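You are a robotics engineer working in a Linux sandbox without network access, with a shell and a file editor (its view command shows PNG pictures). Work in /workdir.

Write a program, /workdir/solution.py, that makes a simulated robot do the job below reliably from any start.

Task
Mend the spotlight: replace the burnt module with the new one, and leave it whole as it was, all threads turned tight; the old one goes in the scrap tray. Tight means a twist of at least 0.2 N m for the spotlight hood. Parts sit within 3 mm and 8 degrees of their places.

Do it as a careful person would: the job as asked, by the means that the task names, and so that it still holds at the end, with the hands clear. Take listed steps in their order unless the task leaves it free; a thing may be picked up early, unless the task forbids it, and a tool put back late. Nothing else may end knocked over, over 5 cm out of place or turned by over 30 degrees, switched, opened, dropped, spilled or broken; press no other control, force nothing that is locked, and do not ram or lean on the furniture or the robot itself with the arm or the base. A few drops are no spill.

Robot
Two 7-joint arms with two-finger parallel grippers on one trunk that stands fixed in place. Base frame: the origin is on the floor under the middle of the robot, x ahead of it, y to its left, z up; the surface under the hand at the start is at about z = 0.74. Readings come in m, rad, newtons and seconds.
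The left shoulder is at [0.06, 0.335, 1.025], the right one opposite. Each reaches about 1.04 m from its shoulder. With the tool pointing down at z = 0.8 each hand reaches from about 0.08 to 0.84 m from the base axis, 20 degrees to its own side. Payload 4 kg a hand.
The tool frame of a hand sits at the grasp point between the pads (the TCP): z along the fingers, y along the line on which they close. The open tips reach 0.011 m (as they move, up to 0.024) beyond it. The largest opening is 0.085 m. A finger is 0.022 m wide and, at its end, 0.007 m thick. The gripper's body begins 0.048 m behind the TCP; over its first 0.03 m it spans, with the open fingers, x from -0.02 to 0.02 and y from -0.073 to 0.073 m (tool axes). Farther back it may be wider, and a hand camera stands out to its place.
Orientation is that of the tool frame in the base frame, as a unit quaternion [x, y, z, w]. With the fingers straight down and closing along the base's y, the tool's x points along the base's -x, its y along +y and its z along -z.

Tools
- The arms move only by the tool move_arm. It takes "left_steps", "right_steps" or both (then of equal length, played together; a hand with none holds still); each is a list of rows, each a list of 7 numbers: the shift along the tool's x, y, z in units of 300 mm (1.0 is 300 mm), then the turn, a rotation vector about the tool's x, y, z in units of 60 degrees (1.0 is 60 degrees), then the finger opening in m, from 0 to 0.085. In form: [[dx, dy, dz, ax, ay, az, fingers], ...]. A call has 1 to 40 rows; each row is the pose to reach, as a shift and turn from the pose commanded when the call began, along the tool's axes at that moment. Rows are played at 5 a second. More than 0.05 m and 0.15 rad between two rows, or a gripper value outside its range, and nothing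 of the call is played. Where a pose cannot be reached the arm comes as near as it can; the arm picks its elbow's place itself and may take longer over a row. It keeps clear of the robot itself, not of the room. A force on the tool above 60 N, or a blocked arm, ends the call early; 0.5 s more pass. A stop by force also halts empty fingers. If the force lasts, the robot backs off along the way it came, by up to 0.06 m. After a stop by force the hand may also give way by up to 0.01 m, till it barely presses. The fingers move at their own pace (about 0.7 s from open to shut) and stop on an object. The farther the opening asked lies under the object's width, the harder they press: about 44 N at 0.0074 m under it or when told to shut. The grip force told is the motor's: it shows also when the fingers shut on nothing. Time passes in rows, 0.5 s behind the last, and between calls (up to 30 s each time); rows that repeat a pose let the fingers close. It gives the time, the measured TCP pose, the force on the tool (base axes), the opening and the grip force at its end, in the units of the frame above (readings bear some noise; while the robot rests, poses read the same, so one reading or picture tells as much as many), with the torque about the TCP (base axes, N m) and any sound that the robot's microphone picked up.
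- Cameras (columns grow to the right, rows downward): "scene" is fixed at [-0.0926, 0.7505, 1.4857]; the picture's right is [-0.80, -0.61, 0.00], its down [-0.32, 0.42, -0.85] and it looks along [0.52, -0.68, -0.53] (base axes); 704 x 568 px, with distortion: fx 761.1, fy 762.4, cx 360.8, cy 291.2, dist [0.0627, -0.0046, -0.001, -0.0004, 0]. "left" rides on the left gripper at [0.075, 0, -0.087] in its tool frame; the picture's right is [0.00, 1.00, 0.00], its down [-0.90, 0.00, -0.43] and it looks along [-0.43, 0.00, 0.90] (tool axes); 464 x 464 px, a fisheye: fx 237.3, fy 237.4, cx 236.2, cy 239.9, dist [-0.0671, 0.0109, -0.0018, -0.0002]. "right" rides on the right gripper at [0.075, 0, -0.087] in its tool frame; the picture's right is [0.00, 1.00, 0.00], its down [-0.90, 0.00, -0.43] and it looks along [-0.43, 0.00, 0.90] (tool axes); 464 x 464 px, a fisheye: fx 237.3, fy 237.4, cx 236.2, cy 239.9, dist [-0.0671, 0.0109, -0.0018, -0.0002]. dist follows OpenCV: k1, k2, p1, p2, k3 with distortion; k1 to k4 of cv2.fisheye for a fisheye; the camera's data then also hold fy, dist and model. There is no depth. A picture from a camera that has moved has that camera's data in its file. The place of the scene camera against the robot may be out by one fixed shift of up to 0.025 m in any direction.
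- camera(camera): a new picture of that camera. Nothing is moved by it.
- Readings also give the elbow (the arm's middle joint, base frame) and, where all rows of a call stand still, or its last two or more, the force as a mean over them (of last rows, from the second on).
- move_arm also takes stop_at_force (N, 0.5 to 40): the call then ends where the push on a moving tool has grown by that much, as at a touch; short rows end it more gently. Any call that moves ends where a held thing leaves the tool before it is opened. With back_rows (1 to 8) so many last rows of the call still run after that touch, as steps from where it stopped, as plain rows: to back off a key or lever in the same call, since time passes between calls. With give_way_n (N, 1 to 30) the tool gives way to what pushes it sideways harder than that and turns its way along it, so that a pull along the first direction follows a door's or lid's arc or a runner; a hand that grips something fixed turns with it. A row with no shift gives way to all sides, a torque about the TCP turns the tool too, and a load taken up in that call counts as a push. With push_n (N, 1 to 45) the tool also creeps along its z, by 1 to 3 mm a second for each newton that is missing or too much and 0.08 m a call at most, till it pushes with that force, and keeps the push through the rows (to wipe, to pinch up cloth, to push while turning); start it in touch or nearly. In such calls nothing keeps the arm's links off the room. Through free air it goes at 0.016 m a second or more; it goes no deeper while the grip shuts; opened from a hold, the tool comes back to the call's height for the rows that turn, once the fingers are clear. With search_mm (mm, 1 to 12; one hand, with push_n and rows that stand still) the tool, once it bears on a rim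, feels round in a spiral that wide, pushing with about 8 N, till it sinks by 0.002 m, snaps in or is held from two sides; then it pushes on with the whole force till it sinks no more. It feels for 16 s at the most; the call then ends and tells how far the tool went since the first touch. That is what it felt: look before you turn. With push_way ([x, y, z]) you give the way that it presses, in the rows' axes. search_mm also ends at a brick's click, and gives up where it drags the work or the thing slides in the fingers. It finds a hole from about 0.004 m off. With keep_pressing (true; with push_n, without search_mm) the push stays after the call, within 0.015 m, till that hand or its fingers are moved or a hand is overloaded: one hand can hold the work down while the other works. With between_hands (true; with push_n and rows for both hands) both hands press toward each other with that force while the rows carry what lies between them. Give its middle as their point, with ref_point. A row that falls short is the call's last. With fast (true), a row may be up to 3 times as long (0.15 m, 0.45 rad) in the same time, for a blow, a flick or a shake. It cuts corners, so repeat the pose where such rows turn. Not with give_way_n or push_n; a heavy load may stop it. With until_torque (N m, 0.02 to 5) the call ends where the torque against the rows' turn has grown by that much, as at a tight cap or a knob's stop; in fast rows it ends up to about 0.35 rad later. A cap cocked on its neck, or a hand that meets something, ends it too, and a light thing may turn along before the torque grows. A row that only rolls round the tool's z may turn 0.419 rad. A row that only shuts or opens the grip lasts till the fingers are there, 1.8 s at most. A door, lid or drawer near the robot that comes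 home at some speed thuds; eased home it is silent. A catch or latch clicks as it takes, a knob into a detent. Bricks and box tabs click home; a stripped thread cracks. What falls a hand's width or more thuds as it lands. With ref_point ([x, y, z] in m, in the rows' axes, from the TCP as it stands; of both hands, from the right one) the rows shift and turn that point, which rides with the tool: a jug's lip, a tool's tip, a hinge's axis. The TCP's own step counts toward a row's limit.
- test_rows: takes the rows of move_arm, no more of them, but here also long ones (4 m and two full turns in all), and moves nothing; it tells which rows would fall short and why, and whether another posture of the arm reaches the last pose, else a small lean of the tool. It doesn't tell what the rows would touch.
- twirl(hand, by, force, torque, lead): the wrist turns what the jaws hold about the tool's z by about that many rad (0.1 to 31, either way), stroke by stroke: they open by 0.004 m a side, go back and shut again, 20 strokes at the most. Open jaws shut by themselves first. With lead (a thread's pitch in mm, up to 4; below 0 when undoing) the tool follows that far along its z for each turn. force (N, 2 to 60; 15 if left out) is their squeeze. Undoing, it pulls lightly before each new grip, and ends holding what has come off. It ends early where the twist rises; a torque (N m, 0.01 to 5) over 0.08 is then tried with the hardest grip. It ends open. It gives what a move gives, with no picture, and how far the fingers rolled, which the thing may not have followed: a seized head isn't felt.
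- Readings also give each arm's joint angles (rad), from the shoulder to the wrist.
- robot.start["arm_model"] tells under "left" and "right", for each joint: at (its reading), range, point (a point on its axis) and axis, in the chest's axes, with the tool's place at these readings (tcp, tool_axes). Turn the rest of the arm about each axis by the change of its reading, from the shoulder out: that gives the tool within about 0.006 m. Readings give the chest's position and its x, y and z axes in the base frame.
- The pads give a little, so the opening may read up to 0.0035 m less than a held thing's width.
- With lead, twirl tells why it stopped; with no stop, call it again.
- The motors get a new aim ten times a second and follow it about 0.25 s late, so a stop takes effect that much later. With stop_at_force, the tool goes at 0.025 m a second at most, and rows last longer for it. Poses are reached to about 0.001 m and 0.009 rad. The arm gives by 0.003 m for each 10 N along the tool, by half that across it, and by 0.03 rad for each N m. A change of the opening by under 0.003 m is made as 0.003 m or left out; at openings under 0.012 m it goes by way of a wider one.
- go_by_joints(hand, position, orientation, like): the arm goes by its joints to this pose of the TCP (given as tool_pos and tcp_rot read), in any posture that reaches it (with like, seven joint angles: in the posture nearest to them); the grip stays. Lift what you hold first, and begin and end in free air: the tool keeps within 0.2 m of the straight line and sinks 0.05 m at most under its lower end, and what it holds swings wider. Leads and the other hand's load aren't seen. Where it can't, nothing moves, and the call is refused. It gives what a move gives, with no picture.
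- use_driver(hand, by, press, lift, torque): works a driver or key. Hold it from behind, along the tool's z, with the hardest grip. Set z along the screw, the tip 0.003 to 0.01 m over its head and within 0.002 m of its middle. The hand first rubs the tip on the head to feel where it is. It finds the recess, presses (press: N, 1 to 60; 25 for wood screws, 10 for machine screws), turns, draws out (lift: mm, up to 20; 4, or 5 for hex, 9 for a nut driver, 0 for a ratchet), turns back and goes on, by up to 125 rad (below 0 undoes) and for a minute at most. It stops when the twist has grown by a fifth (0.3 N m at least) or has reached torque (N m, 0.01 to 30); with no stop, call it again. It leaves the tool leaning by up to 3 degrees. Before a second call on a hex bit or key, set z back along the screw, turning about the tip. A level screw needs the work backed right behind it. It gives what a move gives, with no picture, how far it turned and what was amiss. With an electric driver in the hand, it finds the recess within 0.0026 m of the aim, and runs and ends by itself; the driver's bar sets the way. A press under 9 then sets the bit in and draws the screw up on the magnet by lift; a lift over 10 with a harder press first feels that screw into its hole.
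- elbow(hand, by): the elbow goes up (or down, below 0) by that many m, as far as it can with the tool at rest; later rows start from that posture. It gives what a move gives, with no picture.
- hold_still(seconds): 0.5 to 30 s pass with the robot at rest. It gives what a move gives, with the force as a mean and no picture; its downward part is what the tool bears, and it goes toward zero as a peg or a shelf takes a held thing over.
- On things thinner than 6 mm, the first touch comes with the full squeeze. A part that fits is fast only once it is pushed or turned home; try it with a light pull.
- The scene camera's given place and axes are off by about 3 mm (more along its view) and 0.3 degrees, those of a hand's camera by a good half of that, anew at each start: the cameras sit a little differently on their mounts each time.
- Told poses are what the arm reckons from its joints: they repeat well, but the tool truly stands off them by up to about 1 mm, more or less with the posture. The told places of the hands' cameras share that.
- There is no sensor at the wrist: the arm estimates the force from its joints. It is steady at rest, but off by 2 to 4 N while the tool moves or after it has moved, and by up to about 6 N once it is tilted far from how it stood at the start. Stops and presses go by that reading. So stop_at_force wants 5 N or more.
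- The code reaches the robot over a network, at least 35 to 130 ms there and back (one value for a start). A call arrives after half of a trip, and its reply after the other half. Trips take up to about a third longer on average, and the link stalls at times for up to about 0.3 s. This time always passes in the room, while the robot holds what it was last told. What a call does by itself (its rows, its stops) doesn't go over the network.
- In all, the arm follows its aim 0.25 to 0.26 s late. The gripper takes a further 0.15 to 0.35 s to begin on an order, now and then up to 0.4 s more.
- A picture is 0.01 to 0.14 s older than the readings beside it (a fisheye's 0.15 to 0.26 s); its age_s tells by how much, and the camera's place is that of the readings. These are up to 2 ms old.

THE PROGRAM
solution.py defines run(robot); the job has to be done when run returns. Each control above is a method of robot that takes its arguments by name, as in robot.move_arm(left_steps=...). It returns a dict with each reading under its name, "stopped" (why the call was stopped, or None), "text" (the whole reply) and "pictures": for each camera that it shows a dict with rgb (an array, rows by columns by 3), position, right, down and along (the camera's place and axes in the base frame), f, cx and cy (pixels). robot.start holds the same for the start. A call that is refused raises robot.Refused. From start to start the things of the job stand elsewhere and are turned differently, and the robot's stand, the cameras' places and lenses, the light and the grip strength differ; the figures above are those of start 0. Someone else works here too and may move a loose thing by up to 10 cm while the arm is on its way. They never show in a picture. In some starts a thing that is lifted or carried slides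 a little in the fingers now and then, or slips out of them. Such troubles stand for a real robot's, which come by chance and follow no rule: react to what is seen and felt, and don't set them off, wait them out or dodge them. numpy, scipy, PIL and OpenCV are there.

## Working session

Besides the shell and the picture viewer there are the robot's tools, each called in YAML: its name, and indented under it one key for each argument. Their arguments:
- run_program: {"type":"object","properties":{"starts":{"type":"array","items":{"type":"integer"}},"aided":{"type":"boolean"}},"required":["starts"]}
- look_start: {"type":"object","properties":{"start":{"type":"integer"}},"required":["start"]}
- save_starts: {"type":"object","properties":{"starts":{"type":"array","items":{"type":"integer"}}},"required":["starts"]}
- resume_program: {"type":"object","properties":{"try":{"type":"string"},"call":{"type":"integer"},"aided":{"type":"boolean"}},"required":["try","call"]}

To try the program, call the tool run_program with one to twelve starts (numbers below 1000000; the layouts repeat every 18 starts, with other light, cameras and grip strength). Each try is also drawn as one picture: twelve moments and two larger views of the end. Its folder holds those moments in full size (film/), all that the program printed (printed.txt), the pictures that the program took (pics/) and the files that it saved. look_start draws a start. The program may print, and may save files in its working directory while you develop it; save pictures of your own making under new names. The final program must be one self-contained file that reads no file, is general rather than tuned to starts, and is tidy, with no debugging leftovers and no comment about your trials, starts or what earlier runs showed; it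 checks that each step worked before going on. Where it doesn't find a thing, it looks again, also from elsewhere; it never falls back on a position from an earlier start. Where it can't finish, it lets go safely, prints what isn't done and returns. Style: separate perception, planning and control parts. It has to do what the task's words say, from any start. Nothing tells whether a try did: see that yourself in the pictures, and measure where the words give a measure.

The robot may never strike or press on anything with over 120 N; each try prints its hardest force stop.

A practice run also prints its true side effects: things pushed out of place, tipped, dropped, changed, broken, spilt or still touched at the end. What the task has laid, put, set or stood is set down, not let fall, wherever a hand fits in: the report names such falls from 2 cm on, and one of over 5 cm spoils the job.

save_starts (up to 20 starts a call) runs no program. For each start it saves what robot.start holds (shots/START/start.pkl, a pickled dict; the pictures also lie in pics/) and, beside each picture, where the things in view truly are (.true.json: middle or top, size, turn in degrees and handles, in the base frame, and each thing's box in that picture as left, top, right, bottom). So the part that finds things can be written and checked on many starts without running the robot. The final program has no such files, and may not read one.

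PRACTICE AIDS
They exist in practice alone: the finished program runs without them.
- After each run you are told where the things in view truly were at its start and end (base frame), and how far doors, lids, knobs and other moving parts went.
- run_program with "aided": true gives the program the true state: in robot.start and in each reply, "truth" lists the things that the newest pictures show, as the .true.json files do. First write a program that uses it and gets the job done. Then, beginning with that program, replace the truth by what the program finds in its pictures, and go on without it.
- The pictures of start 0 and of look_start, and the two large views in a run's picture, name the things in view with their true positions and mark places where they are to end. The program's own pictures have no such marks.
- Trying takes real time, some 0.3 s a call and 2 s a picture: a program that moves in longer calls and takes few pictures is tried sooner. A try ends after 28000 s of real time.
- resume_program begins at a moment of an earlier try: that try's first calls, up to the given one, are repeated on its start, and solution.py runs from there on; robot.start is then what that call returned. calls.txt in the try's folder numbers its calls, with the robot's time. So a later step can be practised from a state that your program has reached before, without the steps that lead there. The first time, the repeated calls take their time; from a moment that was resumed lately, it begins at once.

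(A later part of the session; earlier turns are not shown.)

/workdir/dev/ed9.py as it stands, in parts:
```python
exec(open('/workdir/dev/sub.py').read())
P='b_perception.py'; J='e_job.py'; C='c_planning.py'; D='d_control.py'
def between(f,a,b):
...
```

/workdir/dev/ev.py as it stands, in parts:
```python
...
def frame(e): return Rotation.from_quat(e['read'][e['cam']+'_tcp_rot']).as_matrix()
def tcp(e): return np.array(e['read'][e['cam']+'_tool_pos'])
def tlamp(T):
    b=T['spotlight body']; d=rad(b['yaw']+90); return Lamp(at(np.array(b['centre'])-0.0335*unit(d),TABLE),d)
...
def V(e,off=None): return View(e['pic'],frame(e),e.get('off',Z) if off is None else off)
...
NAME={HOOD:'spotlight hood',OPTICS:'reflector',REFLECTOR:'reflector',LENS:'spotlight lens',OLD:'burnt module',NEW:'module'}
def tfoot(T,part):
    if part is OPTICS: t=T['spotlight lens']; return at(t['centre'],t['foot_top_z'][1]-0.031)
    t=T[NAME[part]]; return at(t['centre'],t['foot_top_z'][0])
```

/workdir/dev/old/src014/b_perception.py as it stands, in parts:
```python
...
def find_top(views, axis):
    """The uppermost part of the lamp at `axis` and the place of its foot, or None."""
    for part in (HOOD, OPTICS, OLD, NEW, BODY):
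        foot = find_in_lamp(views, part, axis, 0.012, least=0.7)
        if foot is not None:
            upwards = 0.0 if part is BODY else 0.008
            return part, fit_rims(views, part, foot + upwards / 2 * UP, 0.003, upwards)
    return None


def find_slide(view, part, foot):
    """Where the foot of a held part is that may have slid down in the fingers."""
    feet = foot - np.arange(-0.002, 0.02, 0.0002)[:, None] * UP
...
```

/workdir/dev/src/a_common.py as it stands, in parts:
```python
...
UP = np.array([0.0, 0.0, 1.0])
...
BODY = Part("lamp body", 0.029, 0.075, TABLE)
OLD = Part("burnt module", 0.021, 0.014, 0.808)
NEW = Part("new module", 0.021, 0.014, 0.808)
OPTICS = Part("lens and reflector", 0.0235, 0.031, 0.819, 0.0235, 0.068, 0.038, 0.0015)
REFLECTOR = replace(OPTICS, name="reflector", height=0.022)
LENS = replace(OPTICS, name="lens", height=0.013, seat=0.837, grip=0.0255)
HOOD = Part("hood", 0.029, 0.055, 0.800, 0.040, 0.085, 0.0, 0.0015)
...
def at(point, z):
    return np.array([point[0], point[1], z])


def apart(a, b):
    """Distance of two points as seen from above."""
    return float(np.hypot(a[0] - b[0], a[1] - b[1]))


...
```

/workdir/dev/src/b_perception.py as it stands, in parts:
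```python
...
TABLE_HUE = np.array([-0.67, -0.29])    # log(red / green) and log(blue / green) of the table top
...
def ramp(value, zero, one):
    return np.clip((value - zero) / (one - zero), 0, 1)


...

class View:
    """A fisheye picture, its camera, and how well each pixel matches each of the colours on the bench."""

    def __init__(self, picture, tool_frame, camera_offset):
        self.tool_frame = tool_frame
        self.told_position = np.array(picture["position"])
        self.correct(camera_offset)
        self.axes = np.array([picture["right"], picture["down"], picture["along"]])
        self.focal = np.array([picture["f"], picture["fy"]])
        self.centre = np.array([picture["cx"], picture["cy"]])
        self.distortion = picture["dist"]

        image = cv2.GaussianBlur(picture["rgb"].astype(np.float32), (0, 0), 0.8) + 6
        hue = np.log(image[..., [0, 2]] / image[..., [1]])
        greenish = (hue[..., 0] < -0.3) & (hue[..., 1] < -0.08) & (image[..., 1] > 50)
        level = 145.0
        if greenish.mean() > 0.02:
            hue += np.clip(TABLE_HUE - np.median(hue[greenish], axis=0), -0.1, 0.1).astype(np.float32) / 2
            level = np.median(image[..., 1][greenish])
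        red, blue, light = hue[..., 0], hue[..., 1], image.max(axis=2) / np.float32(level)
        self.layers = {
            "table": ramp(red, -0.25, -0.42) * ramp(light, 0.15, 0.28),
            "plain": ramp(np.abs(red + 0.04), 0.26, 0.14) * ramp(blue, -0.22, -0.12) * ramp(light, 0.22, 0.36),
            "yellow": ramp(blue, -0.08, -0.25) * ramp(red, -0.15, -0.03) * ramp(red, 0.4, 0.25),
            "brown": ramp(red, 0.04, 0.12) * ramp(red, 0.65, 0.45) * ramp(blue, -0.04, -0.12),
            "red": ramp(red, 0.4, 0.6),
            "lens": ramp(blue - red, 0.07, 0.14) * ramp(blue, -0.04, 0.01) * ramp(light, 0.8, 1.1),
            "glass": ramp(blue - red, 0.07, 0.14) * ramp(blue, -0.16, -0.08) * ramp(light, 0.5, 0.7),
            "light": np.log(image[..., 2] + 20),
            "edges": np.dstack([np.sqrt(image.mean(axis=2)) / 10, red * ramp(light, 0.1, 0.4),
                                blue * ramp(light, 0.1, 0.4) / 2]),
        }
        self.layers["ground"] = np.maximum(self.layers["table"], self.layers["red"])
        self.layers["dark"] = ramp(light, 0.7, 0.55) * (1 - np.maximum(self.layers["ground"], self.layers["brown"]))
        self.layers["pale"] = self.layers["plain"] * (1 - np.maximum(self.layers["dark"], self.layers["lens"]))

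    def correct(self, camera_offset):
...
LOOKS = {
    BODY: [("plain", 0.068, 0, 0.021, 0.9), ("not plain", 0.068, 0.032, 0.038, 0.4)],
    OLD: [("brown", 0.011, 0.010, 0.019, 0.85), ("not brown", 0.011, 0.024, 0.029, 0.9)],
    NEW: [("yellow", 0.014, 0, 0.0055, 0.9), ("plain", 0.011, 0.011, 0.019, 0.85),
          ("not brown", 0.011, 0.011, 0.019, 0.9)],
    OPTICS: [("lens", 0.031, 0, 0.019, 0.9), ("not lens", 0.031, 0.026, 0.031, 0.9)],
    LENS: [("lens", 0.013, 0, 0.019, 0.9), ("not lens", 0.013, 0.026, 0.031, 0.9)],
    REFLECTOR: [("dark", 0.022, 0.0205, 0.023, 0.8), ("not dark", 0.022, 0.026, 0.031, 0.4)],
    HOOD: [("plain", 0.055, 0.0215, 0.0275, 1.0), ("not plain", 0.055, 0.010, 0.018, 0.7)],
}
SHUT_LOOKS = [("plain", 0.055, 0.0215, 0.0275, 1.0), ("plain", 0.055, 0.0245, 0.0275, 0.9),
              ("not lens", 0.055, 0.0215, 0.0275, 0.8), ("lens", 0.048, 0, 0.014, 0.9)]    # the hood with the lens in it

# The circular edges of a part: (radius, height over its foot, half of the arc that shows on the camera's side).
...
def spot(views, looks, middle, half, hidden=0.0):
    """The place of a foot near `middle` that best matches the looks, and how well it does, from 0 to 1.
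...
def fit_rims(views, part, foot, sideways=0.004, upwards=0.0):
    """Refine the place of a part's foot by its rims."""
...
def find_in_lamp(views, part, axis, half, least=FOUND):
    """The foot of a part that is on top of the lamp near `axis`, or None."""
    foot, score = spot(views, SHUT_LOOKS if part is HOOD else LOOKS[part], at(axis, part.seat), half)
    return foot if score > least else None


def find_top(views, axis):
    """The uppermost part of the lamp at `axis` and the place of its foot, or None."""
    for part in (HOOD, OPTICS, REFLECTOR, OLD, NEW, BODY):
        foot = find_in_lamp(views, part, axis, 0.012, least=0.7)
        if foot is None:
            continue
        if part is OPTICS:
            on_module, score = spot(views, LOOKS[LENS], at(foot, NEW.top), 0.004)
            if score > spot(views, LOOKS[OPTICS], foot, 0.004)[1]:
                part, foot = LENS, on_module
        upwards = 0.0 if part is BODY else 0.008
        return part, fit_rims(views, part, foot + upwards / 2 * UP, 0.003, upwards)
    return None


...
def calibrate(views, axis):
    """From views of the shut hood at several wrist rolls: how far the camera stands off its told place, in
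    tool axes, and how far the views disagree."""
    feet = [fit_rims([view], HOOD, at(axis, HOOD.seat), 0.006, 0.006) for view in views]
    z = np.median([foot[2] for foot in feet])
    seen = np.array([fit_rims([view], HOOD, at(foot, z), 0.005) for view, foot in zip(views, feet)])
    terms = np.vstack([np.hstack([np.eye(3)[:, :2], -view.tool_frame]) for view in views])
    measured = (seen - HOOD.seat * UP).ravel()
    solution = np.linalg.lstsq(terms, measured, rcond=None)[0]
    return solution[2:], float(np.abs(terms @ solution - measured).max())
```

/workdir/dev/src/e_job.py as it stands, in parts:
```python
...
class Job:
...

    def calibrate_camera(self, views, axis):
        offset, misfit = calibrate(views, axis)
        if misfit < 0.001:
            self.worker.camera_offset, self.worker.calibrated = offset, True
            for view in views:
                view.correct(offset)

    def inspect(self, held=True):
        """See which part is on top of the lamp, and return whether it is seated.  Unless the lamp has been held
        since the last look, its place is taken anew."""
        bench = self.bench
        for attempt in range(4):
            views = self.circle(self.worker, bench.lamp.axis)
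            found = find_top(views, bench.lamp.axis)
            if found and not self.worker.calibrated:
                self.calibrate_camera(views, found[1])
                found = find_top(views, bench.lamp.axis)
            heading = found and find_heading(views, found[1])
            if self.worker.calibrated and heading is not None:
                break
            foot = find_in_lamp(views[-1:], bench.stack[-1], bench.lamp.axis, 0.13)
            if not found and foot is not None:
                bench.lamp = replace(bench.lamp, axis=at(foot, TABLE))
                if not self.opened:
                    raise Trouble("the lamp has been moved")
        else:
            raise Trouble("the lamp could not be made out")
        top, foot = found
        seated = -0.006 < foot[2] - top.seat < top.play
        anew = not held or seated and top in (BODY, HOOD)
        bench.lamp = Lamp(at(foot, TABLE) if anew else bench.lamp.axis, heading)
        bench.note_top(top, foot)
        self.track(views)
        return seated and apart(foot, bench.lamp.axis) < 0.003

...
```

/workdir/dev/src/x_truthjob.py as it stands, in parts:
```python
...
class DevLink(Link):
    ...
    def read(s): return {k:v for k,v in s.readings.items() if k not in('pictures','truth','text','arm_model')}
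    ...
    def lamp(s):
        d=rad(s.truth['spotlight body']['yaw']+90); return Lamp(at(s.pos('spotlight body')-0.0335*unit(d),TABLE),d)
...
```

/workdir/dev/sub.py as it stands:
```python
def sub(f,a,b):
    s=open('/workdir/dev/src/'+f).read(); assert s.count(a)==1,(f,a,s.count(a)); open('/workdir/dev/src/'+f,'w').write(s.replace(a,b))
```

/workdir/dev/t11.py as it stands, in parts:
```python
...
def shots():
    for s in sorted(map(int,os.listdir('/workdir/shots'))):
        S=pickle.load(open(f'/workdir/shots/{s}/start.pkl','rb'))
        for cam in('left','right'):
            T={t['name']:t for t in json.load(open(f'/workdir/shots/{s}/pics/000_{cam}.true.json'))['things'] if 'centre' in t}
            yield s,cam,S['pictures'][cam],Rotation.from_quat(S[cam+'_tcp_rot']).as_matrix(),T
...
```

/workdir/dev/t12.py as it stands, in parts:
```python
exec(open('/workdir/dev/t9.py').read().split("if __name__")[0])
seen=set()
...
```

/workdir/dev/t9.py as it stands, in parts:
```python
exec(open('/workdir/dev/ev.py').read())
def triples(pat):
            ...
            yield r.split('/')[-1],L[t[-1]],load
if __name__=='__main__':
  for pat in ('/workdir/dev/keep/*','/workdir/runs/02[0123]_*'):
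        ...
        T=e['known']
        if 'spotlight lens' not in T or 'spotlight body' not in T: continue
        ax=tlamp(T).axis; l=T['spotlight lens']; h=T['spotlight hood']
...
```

```bash
cd /workdir && nproc && free -g | head -2 && mkdir -p dev/old/src023 && cp dev/src/*.py dev/old/src023/ && python3 - <<'E'
exec(open('dev/sub.py').read())
sub('b_perception.py','''        image = cv2.GaussianBlur(picture["rgb"].astype(np.float32), (0, 0), 0.8) + 6
        hue = np.log(image[..., [0, 2]] / image[..., [1]])
        greenish = (hue[..., 0] < -0.3) & (hue[..., 1] < -0.08) & (image[..., 1] > 50)
        level = 145.0
        if greenish.mean() > 0.02:
            hue += np.clip(TABLE_HUE - np.median(hue[greenish], axis=0), -0.1, 0.1).astype(np.float32) / 2
            level = np.median(image[..., 1][greenish])
        red, blue, light = hue[..., 0], hue[..., 1], image.max(axis=2) / np.float32(level)
''','''        image = cv2.GaussianBlur(picture["rgb"].astype(np.float32), (0, 0), 0.8) + 6
        red, blue, light, glare = balance(image)
        tint = (blue - red) * (1 + glare)
''')
sub('b_perception.py','''            "lens": ramp(blue - red, 0.07, 0.14) * ramp(blue, -0.04, 0.01) * ramp(light, 0.8, 1.1),
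            "glass": ramp(blue - red, 0.07, 0.14) *''','''            "lens": ramp(tint, 0.07, 0.14) * ramp(blue + 0.02 * glare, -0.04, 0.01) * ramp(light, 0.8, 1.1),
            "glass": ramp(tint, 0.07, 0.14) *''')
sub('b_perception.py','''class View:
''','''def balance(image):
    """For each pixel: log(red / green) and log(blue / green) without the colour cast that the table top shows, the
    brightness against the table top, and how far it is overexposed, from 0 to 1."""
    hue = np.log(image[..., [0, 2]] / image[..., [1]])
    table = (hue[..., 0] < -0.3) & (hue[..., 1] < -0.08) & (image[..., 1] > 50)
    cast, level = np.zeros(2), 145.0
    if table.mean() > 0.02:
        cast = np.clip(0.9 * (np.median(hue[table], axis=0) - TABLE_HUE), -0.1, 0.1)
        level = np.median(image[..., 1][table])
    cut_off = ramp(image, 250, 258)
    colours = image / np.exp([cast[0], 0, cast[1]]).astype(np.float32)
    colours += cut_off * (colours.max(axis=2, keepdims=True) - colours)
    red, green, blue = np.log(colours).transpose(2, 0, 1)
    return red - green, blue - green, image.max(axis=2) / np.float32(level), cut_off[..., 1]


class View:
''')
sub('b_perception.py','''        if foot is None:
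            continue
        if part is OPTICS:
            on_module, score = spot(views, LOOKS[LENS], at(foot, NEW.top), 0.004)
            if score > spot(views, LOOKS[OPTICS], foot, 0.004)[1]:
                part, foot = LENS, on_module
        upwards = 0.0 if part is BODY else 0.008
        return part, fit_rims(views, part, foot + upwards / 2 * UP, 0.003, upwards)
    return None
''','''        if foot is not None:
            below, above = {BODY: (0.0, 0.0), OPTICS: (0.02, 0.012)}.get(part, (0.004, 0.012))
            foot = fit_rims(views, part, foot + (above - below) / 2 * UP, 0.003, (above + below) / 2)
            if foot[2] < part.seat - 0.008:    # the lens lies on the module, without the reflector
                return LENS, foot + (OPTICS.height - LENS.height) * UP
            return part, foot
    return None
''')
E
cat > dev/t13.py <<'E'
import sys
SRC=sys.argv[1]
exec(open('/workdir/dev/t9.py').read().split("if __name__")[0].replace("open('/workdir/dev/ev.py').read()","open('/workdir/dev/ev.py').read().replace('dev/src/',SRC)"))
cv2.setNumThreads(1)
def relight(e,lv,t):
    rgb=e['pic']['rgb']
    if lv is None: return V(e)
    im=cv2.GaussianBlur(rgb.astype(np.float32),(0,0),0.8)+6; hue=np.log(im[...,[0,2]]/im[...,[1]])
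    g=(hue[...,0]<-0.3)&(hue[...,1]<-0.08)&(im[...,1]>50); th=np.median(hue[g],axis=0); l0=np.median(im[...,1][g])
    d=(t-(th[1]-th[0]))/2; gain=lv/l0*np.exp([-d,0,d])
    p=dict(e['pic']); p['rgb']=np.clip(rgb*gain,0,255).round().astype(np.uint8)
    return View(p,frame(e),e['off'])
LIGHTS=[(None,None),(120,0.25),(120,0.53),(150,0.25),(150,0.53),(185,0.25),(185,0.39),(185,0.53)]
def truetop(T):
    ax=tlamp(T).axis
    for p in(HOOD,OPTICS,REFLECTOR,OLD,NEW):
        if p is OPTICS and 'spotlight lens' not in T or NAME[p] not in T: continue
        f=tfoot(T,p)
        if apart(f,ax)<0.004 and abs(f[2]-p.seat)<0.004: return p
    return BODY
ORDER=(HOOD,OPTICS,REFLECTOR,OLD,NEW,BODY)
def work(run):
    out=[];seen=set()
    for r,e,load in triples(run):
        T=e['known']
        if 'spotlight body' not in T: continue
        p=truetop(T); ax=tlamp(T).axis
        if p in seen or apart(ax,tcp(e))>0.01: continue
        seen.add(p); es=load()
        for L in LIGHTS:
            vs=[relight(x,*L) for x in es]
            sc={q:spot(vs,SHUT_LOOKS if q is HOOD else LOOKS[q],at(ax,q.seat),0.012)[1] for q in ORDER[:ORDER.index(p)+1]}
            one=min(spot([v],SHUT_LOOKS if p is HOOD else LOOKS[p],at(ax,p.seat),0.004)[1] for v in vs)
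            out.append((r,p.name,L,sc[p],max([v for q,v in sc.items() if q is not p] or [0]),one))
    return out
from multiprocessing import Pool
runs=sorted(glob.glob('/workdir/runs/021_*'))+['/workdir/runs/023_start%d'%s for s in(8,13,19,23,25,28,32)]+['/workdir/runs/020_start10']
R=sum(Pool(os.cpu_count()).map(work,runs),[])
for p in ORDER:
    if not any(x[1]==p.name for x in R): continue
    print('%-12s'%p.name[:12],' | '.join('%.2f %.2f %.2f'%(min(x[3] for x in R if x[1]==p.name and x[2]==L),min(x[5] for x in R if x[1]==p.name and x[2]==L),max(x[4] for x in R if x[1]==p.name and x[2]==L)) for L in LIGHTS))
pickle.dump(R,open('/workdir/dev/t13.pkl','wb'))
E
time timeout 280 python3 dev/t13.py dev/old/src023/; time timeout 280 python3 dev/t13.py dev/src/
```

```text
2
               total        used        free      shared  buff/cache   available
Mem:               3           0           3           0           0           3
hood         0.82 0.63 0.00 | 0.27 0.14 0.00 | 0.37 0.38 0.00 | 0.28 0.15 0.00 | 0.39 0.41 0.00 | 0.01 0.01 0.00 | 0.10 0.06 0.00 | 0.13 0.06 0.00
lens and ref 0.80 0.75 0.41 | 0.26 0.05 0.40 | 0.94 0.82 0.36 | 0.25 0.05 0.39 | 0.92 0.76 0.37 | 0.02 0.00 0.31 | 0.21 0.18 0.34 | 0.19 0.17 0.22
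burnt module 1.00 1.00 0.25 | 1.00 1.00 0.25 | 1.00 0.99 0.25 | 1.00 1.00 0.25 | 1.00 0.99 0.25 | 1.00 1.00 0.25 | 1.00 1.00 0.26 | 1.00 0.99 0.25
new module   1.00 1.00 0.21 | 1.00 1.00 0.21 | 1.00 1.00 0.36 | 1.00 1.00 0.21 | 1.00 1.00 0.32 | 1.00 1.00 0.21 | 1.00 1.00 0.21 | 1.00 1.00 0.20
lamp body    0.97 0.98 0.25 | 0.97 0.97 0.25 | 0.98 0.98 0.46 | 0.97 0.97 0.25 | 0.98 0.98 0.40 | 0.97 0.98 0.25 | 0.98 0.98 0.25 | 0.98 0.98 0.34
hood         0.82 0.58 0.00 | 0.82 0.54 0.00 | 0.80 0.60 0.00 | 0.82 0.53 0.00 | 0.81 0.58 0.00 | 0.09 0.06 0.00 | 0.71 0.28 0.00 | 0.78 0.39 0.00
lens and ref 0.92 0.78 0.45 | 0.86 0.57 0.45 | 0.92 0.78 0.42 | 0.85 0.55 0.45 | 0.92 0.77 0.41 | 0.19 0.20 0.43 | 0.23 0.23 0.41 | 0.20 0.18 0.41
burnt module 1.00 1.00 0.25 | 1.00 1.00 0.25 | 1.00 1.00 0.25 | 1.00 1.00 0.25 | 1.00 1.00 0.25 | 1.00 1.00 0.25 | 1.00 1.00 0.25 | 1.00 1.00 0.25
new module   1.00 1.00 0.21 | 1.00 1.00 0.20 | 1.00 1.00 0.20 | 1.00 1.00 0.21 | 1.00 1.00 0.20 | 1.00 1.00 0.21 | 1.00 1.00 0.21 | 1.00 1.00 0.20
lamp body    0.97 0.98 0.25 | 0.97 0.98 0.25 | 0.98 0.98 0.24 | 0.97 0.98 0.25 | 0.97 0.98 0.24 | 0.97 0.98 0.25 | 0.97 0.98 0.25 | 0.97 0.98 0.24
real	0m51.082s
user	1m33.676s
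sys	0m0.571s

real	0m56.419s
user	1m45.605s
sys	0m0.529s
```

```bash
cd /workdir && cat > dev/t14.py <<'E'
exec(open('/workdir/dev/t11.py').read().split("if __name__")[0])
def stats(rgb):
    im=cv2.GaussianBlur(rgb.astype(np.float32),(0,0),0.8)+6; hue=np.log(im[...,[0,2]]/im[...,[1]])
    g=(hue[...,0]<-0.3)&(hue[...,1]<-0.08)&(im[...,1]>50); return rgb.mean(),np.median(im[...,1][g]),np.diff(np.median(hue[g],axis=0))[0]
R=np.array([[s,cam=='left',*stats(p['rgb'])] for s,cam,p,F,T in shots()])
print(np.percentile(R[:,2],[0,5,25,50,75,95,100]))
print(R[np.argsort(-R[:,2])[:10]]); print(R[np.argsort(-R[:,3])[:10]]); print(R[np.argsort(R[:,4])[:5]]); print(R[np.argsort(R[:,3])[:4]])
for r in sorted(glob.glob('/workdir/runs/02[13]_*')):
    L=pickle.load(open(r+'/log.pkl','rb')); F=sorted((x for x in glob.glob(r+'/pics/*.png') if not os.path.basename(x).startswith('000') and 'scene' not in x),key=lambda x:int(os.path.basename(x).split('_')[0]))
    i=[k for k,e in enumerate(L) if e['tag'].endswith('inspect/circle')][:18]; cam=L[i[0]]['cam']
    S=np.array([stats(np.array(Image.open(F[k]).convert('RGB'))) for k in i]); s0=stats(np.array(Image.open(f'{r}/pics/000_{cam}.png').convert('RGB')))
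    print(r[-11:],cam[0],'start mean %.0f lv %.0f | close mean %.0f..%.0f lv %.0f..%.0f'%(s0[0],s0[1],S[:,0].min(),S[:,0].max(),S[:,1].min(),S[:,1].max()))
E
python3 dev/t14.py
```

```text
[55.767 65.173 70.176 74.889 79.636 89.557 97.094]
[[ 70.      0.     97.094 182.164   0.374]
 [ 50.      0.     96.997 197.603   0.408]
 [ 92.      0.     95.146 188.225   0.3  ]
 [  0.      0.     91.293 178.307   0.366]
 [  5.      0.     90.541 175.088   0.4  ]
 [ 80.      0.     89.993 175.035   0.374]
 [ 39.      0.     89.908 175.006   0.392]
 [ 32.      0.     89.753 178.675   0.368]
 [ 51.      0.     89.492 173.183   0.457]
 [  1.      1.     88.191 165.403   0.446]]
[[ 50.      0.     96.997 197.603   0.408]
 [ 92.      0.     95.146 188.225   0.3  ]
 [ 47.      0.     80.87  182.857   0.3  ]
 [ 70.      0.     97.094 182.164   0.374]
 [ 32.      0.     89.753 178.675   0.368]
 [  0.      0.     91.293 178.307   0.366]
 [ 63.      0.     82.906 178.088   0.357]
 [  5.      0.     90.541 175.088   0.4  ]
 [ 80.      0.     89.993 175.035   0.374]
 [ 39.      0.     89.908 175.006   0.392]]
[[ 32.      1.     80.009 148.267   0.269]
 [  2.      1.     72.279 158.194   0.283]
 [ 64.      1.     68.727 149.408   0.29 ]
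 [ 37.      1.     66.497 143.934   0.295]
 [ 46.      1.     72.283 153.156   0.297]]
[[ 67.      1.     61.719 122.488   0.482]
 [ 38.      0.     55.767 123.756   0.363]
 [ 88.      1.     59.953 126.348   0.39 ]
 [ 84.      1.     60.777 127.963   0.441]]
021_start18 r start mean 80 lv 156 | close mean 67..89 lv 130..162
021_start20 r start mean 80 lv 164 | close mean 75..97 lv 141..167
021_start22 r start mean 85 lv 174 | close mean 78..101 lv 141..176
021_start24 r start mean 83 lv 164 | close mean 76..96 lv 136..159
021_start27 r start mean 74 lv 151 | close mean 68..85 lv 123..150
021_start29 l start mean 70 lv 153 | close mean 74..91 lv 133..155
021_start30 r start mean 74 lv 148 | close mean 64..87 lv 116..153
021_start33 r start mean 71 lv 153 | close mean 74..90 lv 136..158
021_start34 r start mean 74 lv 146 | close mean 63..85 lv 123..160
021_start35 r start mean 65 lv 137 | close mean 60..78 lv 113..142
023_start13 l start mean 74 lv 152 | close mean 66..89 lv 132..166
023_start19 r start mean 69 lv 147 | close mean 62..77 lv 122..141
023_start21 r start mean 75 lv 147 | close mean 74..87 lv 137..160
023_start23 r start mean 85 lv 169 | close mean 76..95 lv 152..177
023_start25 l start mean 74 lv 143 | close mean 72..87 lv 132..159
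023_start28 l start mean 68 lv 143 | close mean 66..91 lv 126..167
023_start32 l start mean 80 lv 148 | close mean 70..86 lv 128..164
/023_start8 l start mean 73 lv 149 | close mean 70..91 lv 133..171
```

```bash
cd /workdir && python3 - <<'E'
exec(open('dev/sub.py').read())
sub('b_perception.py','''        tint = (blue - red) * (1 + glare)
''','''        bluish = ramp((blue - red) * (1 + glare), 0.07, 0.14)
''')
sub('b_perception.py','''            "lens": ramp(tint, 0.07, 0.14) * ramp(blue + 0.02 * glare, -0.04, 0.01) * ramp(light, 0.8, 1.1),
            "glass": ramp(tint, 0.07, 0.14) *''','''            "tinted": bluish * ramp(blue + 0.02 * glare, -0.04, 0.01) * ramp(light, 0.8, 1.1),
            "glass": bluish *''')
sub('b_perception.py','''        self.layers["ground"] = np.maximum(self.layers["table"], self.layers["red"])
        self.layers["dark"] = ramp(light, 0.7, 0.55) * (1 - np.maximum(self.layers["ground"], self.layers["brown"]))
        self.layers["pale"] = self.layers["plain"] * (1 - np.maximum(self.layers["dark"], self.layers["lens"]))
''','''        layers = self.layers
        washed_out = layers["plain"] * glare * ramp(light, 1.7, 1.55)    # in a bright picture the lens is white
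        layers["lens"] = np.maximum(layers["tinted"], washed_out)
        layers["glass"] = np.maximum(layers["glass"], washed_out)
        layers["ground"] = np.maximum(layers["table"], layers["red"])
        layers["dark"] = ramp(light, 0.7, 0.55) * (1 - np.maximum(layers["ground"], layers["brown"]))
        layers["pale"] = layers["plain"] * (1 - np.maximum(layers["dark"], layers["tinted"]))
''')
sub('b_perception.py','''("not lens", 0.055, 0.0215, 0.0275, 0.8)''','''("not tinted", 0.055, 0.0215, 0.0275, 0.8)''')
E
time timeout 280 python3 dev/t13.py dev/src/; python3 - <<'E'
import pickle
R=pickle.load(open('/workdir/dev/t13.pkl','rb'))
for x in sorted(R,key=lambda x:x[3])[:8]: print(x)
for x in sorted(R,key=lambda x:-x[4])[:8]: print(x)
E
```

```text
hood         0.82 0.58 0.00 | 0.82 0.54 0.00 | 0.80 0.60 0.00 | 0.82 0.53 0.00 | 0.81 0.58 0.00 | 0.83 1.00 0.00 | 0.82 1.00 0.00 | 0.81 0.99 0.00
lens and ref 0.92 0.78 0.45 | 0.86 0.57 0.45 | 0.92 0.78 0.42 | 0.85 0.55 0.45 | 0.92 0.77 0.41 | 0.95 0.86 0.55 | 0.94 0.85 0.54 | 0.94 0.83 0.54
burnt module 1.00 1.00 0.25 | 1.00 1.00 0.25 | 1.00 1.00 0.25 | 1.00 1.00 0.25 | 1.00 1.00 0.25 | 1.00 1.00 0.25 | 1.00 1.00 0.25 | 1.00 1.00 0.25
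new module   1.00 1.00 0.21 | 1.00 1.00 0.20 | 1.00 1.00 0.20 | 1.00 1.00 0.21 | 1.00 1.00 0.20 | 1.00 1.00 0.41 | 1.00 1.00 0.41 | 1.00 1.00 0.41
lamp body    0.97 0.98 0.26 | 0.97 0.98 0.25 | 0.98 0.98 0.24 | 0.97 0.98 0.25 | 0.97 0.98 0.24 | 0.97 0.98 0.43 | 0.97 0.98 0.43 | 0.97 0.98 0.43
('021_start18', 'hood', (120, 0.53), 0.796400785446167, 0, 0.9973287582397461)
('021_start18', 'hood', (150, 0.53), 0.8087173104286194, 0, 0.9990149140357971)
('021_start18', 'hood', (185, 0.53), 0.8139463067054749, 0, 0.99708092212677)
('021_start18', 'hood', (None, None), 0.81814044713974, 0, 0.9997983574867249)
('021_start18', 'hood', (120, 0.25), 0.819222629070282, 0, 0.9998663067817688)
('023_start8', 'hood', (150, 0.25), 0.8200645446777344, 0, 0.5300082564353943)
('021_start18', 'hood', (185, 0.39), 0.8202064633369446, 0, 0.9992572665214539)
('021_start18', 'hood', (150, 0.25), 0.8227928280830383, 0, 0.9998937845230103)
('023_start13', 'lens and reflector', (185, 0.25), 0.9949048161506653, 0.5536565780639648, 0.9951362609863281)
('023_start13', 'lens and reflector', (185, 0.39), 0.9971656799316406, 0.5421996116638184, 0.9956958889961243)
('023_start13', 'lens and reflector', (185, 0.53), 0.9942465424537659, 0.5368607044219971, 0.9921990036964417)
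('023_start32', 'lens and reflector', (185, 0.25), 0.9765512347221375, 0.5187285542488098, 0.9336698651313782)
('023_start32', 'lens and reflector', (185, 0.39), 0.975742757320404, 0.5092440247535706, 0.9298139214515686)
('023_start32', 'lens and reflector', (185, 0.53), 0.9709880948066711, 0.49872469902038574, 0.9195414781570435)
('023_start32', 'lens and reflector', (150, 0.25), 0.9995511174201965, 0.44841957092285156, 0.999241054058075)
('023_start32', 'lens and reflector', (120, 0.25), 0.9996614456176758, 0.447660893201828, 0.9993954300880432)
real	0m59.312s
user	1m50.404s
sys	0m0.557s
```

```bash
cd /workdir && grep -h calibrate_camera runs/02[0-3]_*/dev.txt | sed 's/.*calibrate_camera//' | tr '\n' ' '; echo; grep calibrate_camera runs/021_start18/dev.txt; cat > dev/t15.py <<'E'
exec(open('/workdir/dev/t9.py').read().split("if __name__")[0])
ims=[]
for run in ('023_start8','020_start10','023_start28'):
  seen=set()
  for r,e,load in triples('/workdir/runs/'+run):
    T=e['known']; ax=tlamp(T).axis
    if apart(ax,tcp(e))>0.01 or apart(T['spotlight lens']['centre'],ax)>0.01: continue
    k=apart(T['spotlight hood']['centre'],ax)<0.01
    if k in seen: continue
    seen.add(k); es=load(); p=HOOD if k else OPTICS
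    sc=[spot([V(x)],SHUT_LOOKS if k else LOOKS[p],at(ax,p.seat),0.004)[1] for x in es]; print(r,p.name,np.round(sc,2))
    ims.append(es[int(np.argmin(sc))]['pic']['rgb'][150:330,140:330])
Image.fromarray(np.hstack(ims)).resize((len(ims)*304,288),Image.LANCZOS).save('/workdir/dev/a.png')
E
python3 dev/t15.py
```

```text
 True [-1.1711  2.0512  2.5928]  True [-0.6598  0.2932  3.2007]  True [-1.8069  0.467   0.1956]  True [-2.8795  0.6809  0.9984]  True [-1.0432  0.8149  0.3994]  True [-4.6456 -0.6997  0.5951]  True [0.1655 0.5998 0.999 ]  True [-1.5217  1.1067  3.4008]  True [-2.2091  0.5872  3.0013]  True [-1.6987  2.0337  4.7976]  True [-1.6055 -1.053   0.6004]  True [-2.183  -1.5116 -0.796 ]  True [-0.5285  2.5606  0.7919]  True [ 0.3574  1.3661 -2.5989]  True [-0.4705  1.7719  0.396 ]  True [-2.9599  0.3316  0.3904]  True [0.1822 2.6098 3.0006]  True [-1.3578  0.2942 -0.003 ]  True [-0.7073  0.5967  0.3981]  True [-2.463  -0.0514  3.2002]  True [-1.6791  2.0839  4.9996]  True [ 1.4317  1.0782 -2.1965]  True [-0.8049  0.8804  0.3987] 
  20 #12        -> calibrate_camera True [-4.6456 -0.6997  0.5951]
023_start8 hood [1.   1.   0.58]
023_start8 lens and reflector [0.82 1.   1.  ]
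020_start10 hood [1.   1.   0.73]
020_start10 lens and reflector [0.78 1.   1.  ]
023_start28 hood [1.   1.   0.68]
023_start28 lens and reflector [0.81 1.   1.  ]
```

View /workdir/dev/a.png

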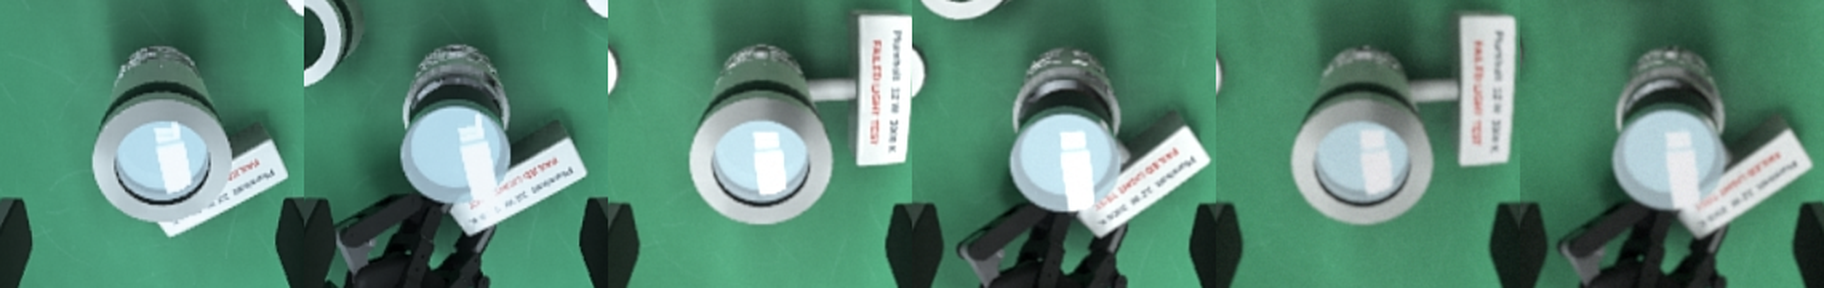

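```bash
cd /workdir && python3 - <<'E'
exec(open('dev/sub.py').read())
sub('b_perception.py','''    OPTICS: [("lens", 0.031, 0, 0.019, 0.9), ("not lens", 0.031, 0.026, 0.031, 0.9)],
    LENS: [("lens", 0.013, 0, 0.019, 0.9), ("not lens", 0.013, 0.026, 0.031, 0.9)],
''','''    OPTICS: [("lens", 0.031, 0, 0.019, 0.8), ("not lens", 0.031, 0.026, 0.031, 0.9),
             ("not yellow", 0.031, 0, 0.008, 0.9)],
    LENS: [("lens", 0.013, 0, 0.019, 0.8), ("not lens", 0.013, 0.026, 0.031, 0.9),
           ("not yellow", 0.013, 0, 0.008, 0.9)],
''')
sub('b_perception.py','''SHUT_LOOKS = [("plain", 0.055, 0.0215, 0.0275, 1.0), ("plain", 0.055, 0.0245, 0.0275, 0.9),
              ("not tinted", 0.055, 0.0215, 0.0275, 0.8), ("lens", 0.048, 0, 0.014, 0.9)]    # the hood with the lens in it
''','''# The hood with the lens in it, part of which may mirror the lights.
SHUT_LOOKS = [("plain", 0.055, 0.0215, 0.0275, 1.0), ("plain", 0.055, 0.0245, 0.0275, 0.9),
              ("not tinted", 0.055, 0.0215, 0.0275, 0.8), ("lens", 0.048, 0, 0.014, 0.65)]
''')
sub('b_perception.py','''at(axis, HOOD.seat), 0.006, 0.006) for view in views]''','''at(axis, HOOD.seat), 0.01, 0.007) for view in views]''')
sub('e_job.py','''    def calibrate_camera(self, views, axis):
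        offset, misfit = calibrate(views, axis)
        if misfit < 0.001:
''','''    def calibrate_camera(self, views):
        foot = find_in_lamp(views, HOOD, self.bench.lamp.axis, 0.012, least=0.4)
        if foot is None:
            return
        offset, misfit = calibrate(views, foot)
        if misfit < 0.001:
''')
sub('e_job.py','''            found = find_top(views, bench.lamp.axis)
            if found and not self.worker.calibrated:
                self.calibrate_camera(views, found[1])
                found = find_top(views, bench.lamp.axis)
''','''            if not self.worker.calibrated:
                self.calibrate_camera(views)
            found = find_top(views, bench.lamp.axis)
''')
E
cat > dev/t16.py <<'E'
exec(open('/workdir/dev/t9.py').read().split("if __name__")[0])
cv2.setNumThreads(1)
def work(run):
    rng=np.random.default_rng(1); out=[]
    for r,e,load in triples(run):
        T=e['known']; ax=tlamp(T).axis
        if apart(ax,tcp(e))>0.01: continue
        es=load(); base,m0=calibrate([V(x,Z) for x in es],ax); 
        for k in range(4):
            d=rng.normal(size=3); d*=0.008/np.linalg.norm(d)
            vs=[V(x,base+d) for x in es]; f,s=spot(vs,SHUT_LOOKS,at(ax+[0.002,-0.002,0],HOOD.seat),0.012)
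            t0=time.time(); o,m=calibrate(vs,f); out.append('s %.2f e %.1f m %.1f'%(s,1000*np.abs(o+d).max(),1000*m))
        return '%s %s m %.1f  %s  %.1fs'%(r,np.round(1000*base,1),1000*m0,' | '.join(out),time.time()-t0)
from multiprocessing import Pool
for l in Pool(2).map(work,sorted(glob.glob('/workdir/runs/02[013]_*'))): print(l)
E
python3 dev/t16.py; timeout 280 python3 dev/t13.py dev/src/
```

```text
020_start1 [-1.1  2.1  2.4] m 0.1  s 0.63 e 0.0 m 0.2 | s 0.78 e 0.1 m 0.2 | s 0.77 e 0.1 m 0.2 | s 0.58 e 12.8 m 5.0  0.4s
020_start10 [-0.7  0.3  3.2] m 0.1  s 0.63 e 0.2 m 0.1 | s 0.74 e 0.0 m 0.1 | s 0.77 e 0.1 m 0.1 | s 0.52 e 2.5 m 3.3  0.4s
None
020_start3 [-1.9  0.4  0.4] m 0.2  s 0.65 e 9.0 m 1.1 | s 0.74 e 0.2 m 0.1 | s 0.77 e 0.0 m 0.2 | s 0.52 e 2.9 m 3.7  0.4s
020_start7 [-3.   0.6  1.2] m 0.4  s 0.65 e 0.6 m 0.4 | s 0.77 e 0.1 m 0.4 | s 0.78 e 0.1 m 0.4 | s 0.60 e 15.4 m 4.2  0.4s
020_start8 [-1.   0.8  0.4] m 0.0  s 0.58 e 0.2 m 0.1 | s 0.66 e 0.2 m 0.0 | s 0.62 e 0.1 m 0.1 | s 0.50 e 15.6 m 4.0  0.4s
021_start18 [-4.8 -0.7  0.8] m 0.2  s 0.64 e 0.0 m 0.2 | s 0.74 e 0.2 m 0.2 | s 0.77 e 0.0 m 0.2 | s 0.54 e 16.0 m 4.8  0.4s
021_start20 [0.2 0.6 1. ] m 0.1  s 0.63 e 0.6 m 0.3 | s 0.78 e 0.0 m 0.1 | s 0.78 e 0.1 m 0.1 | s 0.58 e 6.6 m 0.3  0.5s
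021_start22 [-1.6  1.1  3.4] m 0.2  s 0.61 e 2.9 m 3.3 | s 0.79 e 0.0 m 0.2 | s 0.73 e 0.3 m 0.1 | s 0.57 e 0.4 m 0.1  0.4s
021_start24 [-2.3  0.6  3.2] m 0.1  s 0.52 e 1.2 m 0.0 | s 0.67 e 0.0 m 0.1 | s 0.64 e 0.2 m 0.1 | s 0.56 e 1.4 m 0.2  0.5s
021_start27 [-1.9  2.   5.2] m 0.3  s 0.50 e 2.8 m 0.3 | s 0.66 e 0.2 m 0.3 | s 0.62 e 0.0 m 0.3 | s 0.52 e 2.2 m 0.7  0.4s
021_start29 [-1.6 -1.   0.6] m 0.2  s 0.60 e 5.0 m 0.1 | s 0.71 e 0.4 m 0.2 | s 0.72 e 0.3 m 0.2 | s 0.57 e 1.6 m 0.2  0.4s
021_start30 [-2.2 -1.5 -0.8] m 0.2  s 0.56 e 0.4 m 0.3 | s 0.67 e 0.2 m 0.2 | s 0.67 e 0.0 m 0.2 | s 0.52 e 0.2 m 0.2  0.4s
021_start33 [-0.4  2.6  0.6] m 0.1  s 0.65 e 0.6 m 0.3 | s 0.79 e 0.4 m 0.1 | s 0.78 e 0.2 m 0.1 | s 0.59 e 6.6 m 0.4  0.4s
021_start34 [ 0.4  1.4 -2.6] m 0.1  s 0.62 e 0.3 m 0.2 | s 0.79 e 0.0 m 0.1 | s 0.75 e 0.2 m 0.1 | s 0.59 e 11.6 m 5.2  0.4s
021_start35 [-0.5  1.8  0.4] m 0.3  s 0.52 e 12.0 m 0.5 | s 0.66 e 0.0 m 0.2 | s 0.64 e 0.0 m 0.3 | s 0.56 e 1.2 m 0.2  0.4s
023_start13 [-2.9  0.4  0.4] m 0.3  s 0.65 e 2.4 m 0.3 | s 0.73 e 0.2 m 0.3 | s 0.75 e 0.0 m 0.3 | s 0.56 e 16.6 m 4.2  0.4s
023_start19 [0.2 2.6 3. ] m 0.4  s 0.64 e 0.1 m 0.3 | s 0.78 e 0.2 m 0.4 | s 0.78 e 0.1 m 0.4 | s 0.58 e 8.4 m 0.8  0.4s
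023_start21 [-1.4  0.3 -0. ] m 0.3  s 0.66 e 0.8 m 0.4 | s 0.75 e 0.0 m 0.3 | s 0.80 e 0.8 m 0.3 | s 0.55 e 3.4 m 3.4  0.5s
023_start23 [-0.8  0.6  0.6] m 0.2  s 0.58 e 0.2 m 0.2 | s 0.68 e 0.2 m 0.2 | s 0.65 e 0.2 m 0.2 | s 0.52 e 16.6 m 4.3  0.4s
023_start25 [-2.6 -0.   3.4] m 0.5  s 0.65 e 0.0 m 0.5 | s 0.77 e 0.0 m 0.5 | s 0.78 e 0.2 m 0.5 | s 0.56 e 14.0 m 4.3  0.5s
023_start28 [-1.7  2.1  5. ] m 0.1  s 0.64 e 0.4 m 0.1 | s 0.71 e 0.2 m 0.1 | s 0.74 e 0.1 m 0.1 | s 0.53 e 0.2 m 0.2  0.5s
023_start32 [ 1.5  1.1 -2.2] m 0.1  s 0.62 e 1.0 m 0.1 | s 0.76 e 0.2 m 0.1 | s 0.72 e 0.1 m 0.1 | s 0.62 e 7.0 m 0.8  0.4s
023_start8 [-0.9  0.9  0.6] m 0.1  s 0.57 e 0.0 m 0.1 | s 0.64 e 0.0 m 0.0 | s 0.62 e 0.2 m 0.1 | s 0.51 e 15.6 m 4.7  0.4s
hood         0.82 0.78 0.00 | 0.82 0.73 0.00 | 0.80 0.80 0.00 | 0.82 0.72 0.00 | 0.81 0.78 0.00 | 0.83 1.00 0.00 | 0.82 1.00 0.00 | 0.81 0.99 0.00
lens and ref 0.95 0.87 0.45 | 0.88 0.64 0.47 | 0.95 0.87 0.46 | 0.87 0.61 0.47 | 0.95 0.86 0.45 | 0.95 0.86 0.57 | 0.94 0.85 0.55 | 0.94 0.83 0.55
burnt module 1.00 1.00 0.25 | 1.00 1.00 0.25 | 1.00 1.00 0.25 | 1.00 1.00 0.25 | 1.00 1.00 0.25 | 1.00 1.00 0.25 | 1.00 1.00 0.25 | 1.00 1.00 0.25
new module   1.00 1.00 0.21 | 1.00 1.00 0.20 | 1.00 1.00 0.20 | 1.00 1.00 0.21 | 1.00 1.00 0.20 | 1.00 1.00 0.36 | 1.00 1.00 0.36 | 1.00 1.00 0.35
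lamp body    0.97 0.98 0.29 | 0.97 0.98 0.25 | 0.98 0.98 0.24 | 0.97 0.98 0.25 | 0.97 0.98 0.24 | 0.97 0.98 0.48 | 0.97 0.98 0.48 | 0.97 0.98 0.48
```

```bash
cd /workdir && python3 - <<'E'
exec(open('dev/sub.py').read())
sub('b_perception.py','''at(axis, HOOD.seat), 0.01, 0.007) for view in views]''','''at(axis, HOOD.seat), 0.012, 0.011) for view in views]''')
E
python3 dev/t16.py | cut -c1-150
```

```text
020_start1 [-1.1  2.1  2.4] m 0.1  s 0.63 e 0.2 m 0.1 | s 0.78 e 0.1 m 0.2 | s 0.77 e 0.1 m 0.2 | s 0.58 e 3.3 m 3.4  1.0s
020_start10 [-0.7  0.3  3.2] m 0.1  s 0.63 e 0.0 m 0.1 | s 0.74 e 0.0 m 0.1 | s 0.77 e 0.1 m 0.1 | s 0.52 e 0.1 m 0.1  1.1s
None
020_start3 [-1.9  0.4  0.4] m 0.2  s 0.65 e 0.2 m 0.1 | s 0.74 e 0.2 m 0.1 | s 0.77 e 0.0 m 0.2 | s 0.52 e 0.2 m 0.1  1.0s
020_start7 [-3.   0.6  1.2] m 0.4  s 0.65 e 0.0 m 0.4 | s 0.77 e 0.0 m 0.4 | s 0.78 e 0.1 m 0.4 | s 0.60 e 0.4 m 0.4  1.0s
020_start8 [-1.   0.8  0.4] m 0.0  s 0.58 e 0.2 m 0.1 | s 0.66 e 0.0 m 0.0 | s 0.62 e 0.1 m 0.1 | s 0.50 e 0.1 m 0.0  1.0s
021_start18 [-4.8 -0.7  0.8] m 0.2  s 0.64 e 0.0 m 0.2 | s 0.74 e 0.2 m 0.2 | s 0.77 e 0.2 m 0.2 | s 0.54 e 0.2 m 0.2  1.0s
021_start20 [0.2 0.6 1. ] m 0.1  s 0.63 e 0.0 m 0.0 | s 0.78 e 0.0 m 0.1 | s 0.78 e 0.1 m 0.1 | s 0.58 e 3.0 m 3.2  1.0s
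021_start22 [-1.6  1.1  3.4] m 0.2  s 0.61 e 0.0 m 0.2 | s 0.79 e 0.0 m 0.2 | s 0.73 e 0.3 m 0.1 | s 0.57 e 4.0 m 4.1  1.0s
021_start24 [-2.3  0.6  3.2] m 0.1  s 0.52 e 0.2 m 0.0 | s 0.67 e 0.0 m 0.1 | s 0.64 e 0.2 m 0.0 | s 0.56 e 4.1 m 4.1  1.0s
021_start27 [-1.9  2.   5.2] m 0.3  s 0.50 e 0.0 m 0.3 | s 0.66 e 0.2 m 0.3 | s 0.62 e 0.0 m 0.3 | s 0.52 e 3.3 m 3.9  1.0s
021_start29 [-1.6 -1.   0.6] m 0.2  s 0.60 e 0.2 m 0.2 | s 0.71 e 0.4 m 0.2 | s 0.72 e 0.3 m 0.2 | s 0.57 e 3.1 m 3.6  1.0s
021_start30 [-2.2 -1.5 -0.8] m 0.2  s 0.56 e 0.0 m 0.2 | s 0.67 e 0.2 m 0.2 | s 0.67 e 0.0 m 0.2 | s 0.52 e 0.2 m 0.2  1.0s
021_start33 [-0.4  2.6  0.6] m 0.1  s 0.65 e 0.4 m 0.1 | s 0.79 e 0.2 m 0.0 | s 0.78 e 0.2 m 0.1 | s 0.59 e 3.0 m 3.1  1.0s
021_start34 [ 0.4  1.4 -2.6] m 0.1  s 0.62 e 0.2 m 0.1 | s 0.79 e 0.0 m 0.1 | s 0.75 e 0.0 m 0.1 | s 0.59 e 0.2 m 0.1  1.0s
021_start35 [-0.5  1.8  0.4] m 0.3  s 0.52 e 0.0 m 0.2 | s 0.66 e 0.0 m 0.2 | s 0.64 e 0.0 m 0.3 | s 0.56 e 0.4 m 0.2  1.0s
023_start13 [-2.9  0.4  0.4] m 0.3  s 0.65 e 0.2 m 0.3 | s 0.73 e 0.2 m 0.3 | s 0.75 e 0.0 m 0.3 | s 0.56 e 0.1 m 0.3  1.0s
023_start19 [0.2 2.6 3. ] m 0.4  s 0.64 e 0.1 m 0.3 | s 0.78 e 0.2 m 0.4 | s 0.78 e 0.1 m 0.4 | s 0.58 e 3.0 m 3.5  1.0s
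023_start21 [-1.4  0.3 -0. ] m 0.3  s 0.66 e 0.0 m 0.3 | s 0.75 e 0.0 m 0.3 | s 0.80 e 0.8 m 0.3 | s 0.55 e 0.2 m 0.3  1.2s
023_start23 [-0.8  0.6  0.6] m 0.2  s 0.58 e 0.2 m 0.2 | s 0.68 e 0.2 m 0.2 | s 0.65 e 0.1 m 0.2 | s 0.52 e 2.9 m 3.3  1.3s
023_start25 [-2.6 -0.   3.4] m 0.5  s 0.65 e 0.0 m 0.5 | s 0.77 e 0.0 m 0.5 | s 0.78 e 0.2 m 0.5 | s 0.56 e 4.1 m 4.4  1.8s
023_start28 [-1.7  2.1  5. ] m 0.1  s 0.64 e 0.2 m 0.2 | s 0.71 e 0.2 m 0.1 | s 0.74 e 0.1 m 0.1 | s 0.53 e 0.1 m 0.1  1.4s
023_start32 [ 1.5  1.1 -2.2] m 0.1  s 0.62 e 1.0 m 0.1 | s 0.76 e 0.2 m 0.1 | s 0.72 e 0.1 m 0.1 | s 0.62 e 0.2 m 0.1  2.2s
023_start8 [-0.9  0.9  0.6] m 0.1  s 0.57 e 0.4 m 0.1 | s 0.64 e 0.0 m 0.1 | s 0.62 e 0.2 m 0.1 | s 0.51 e 0.0 m 0.1  1.3s
```

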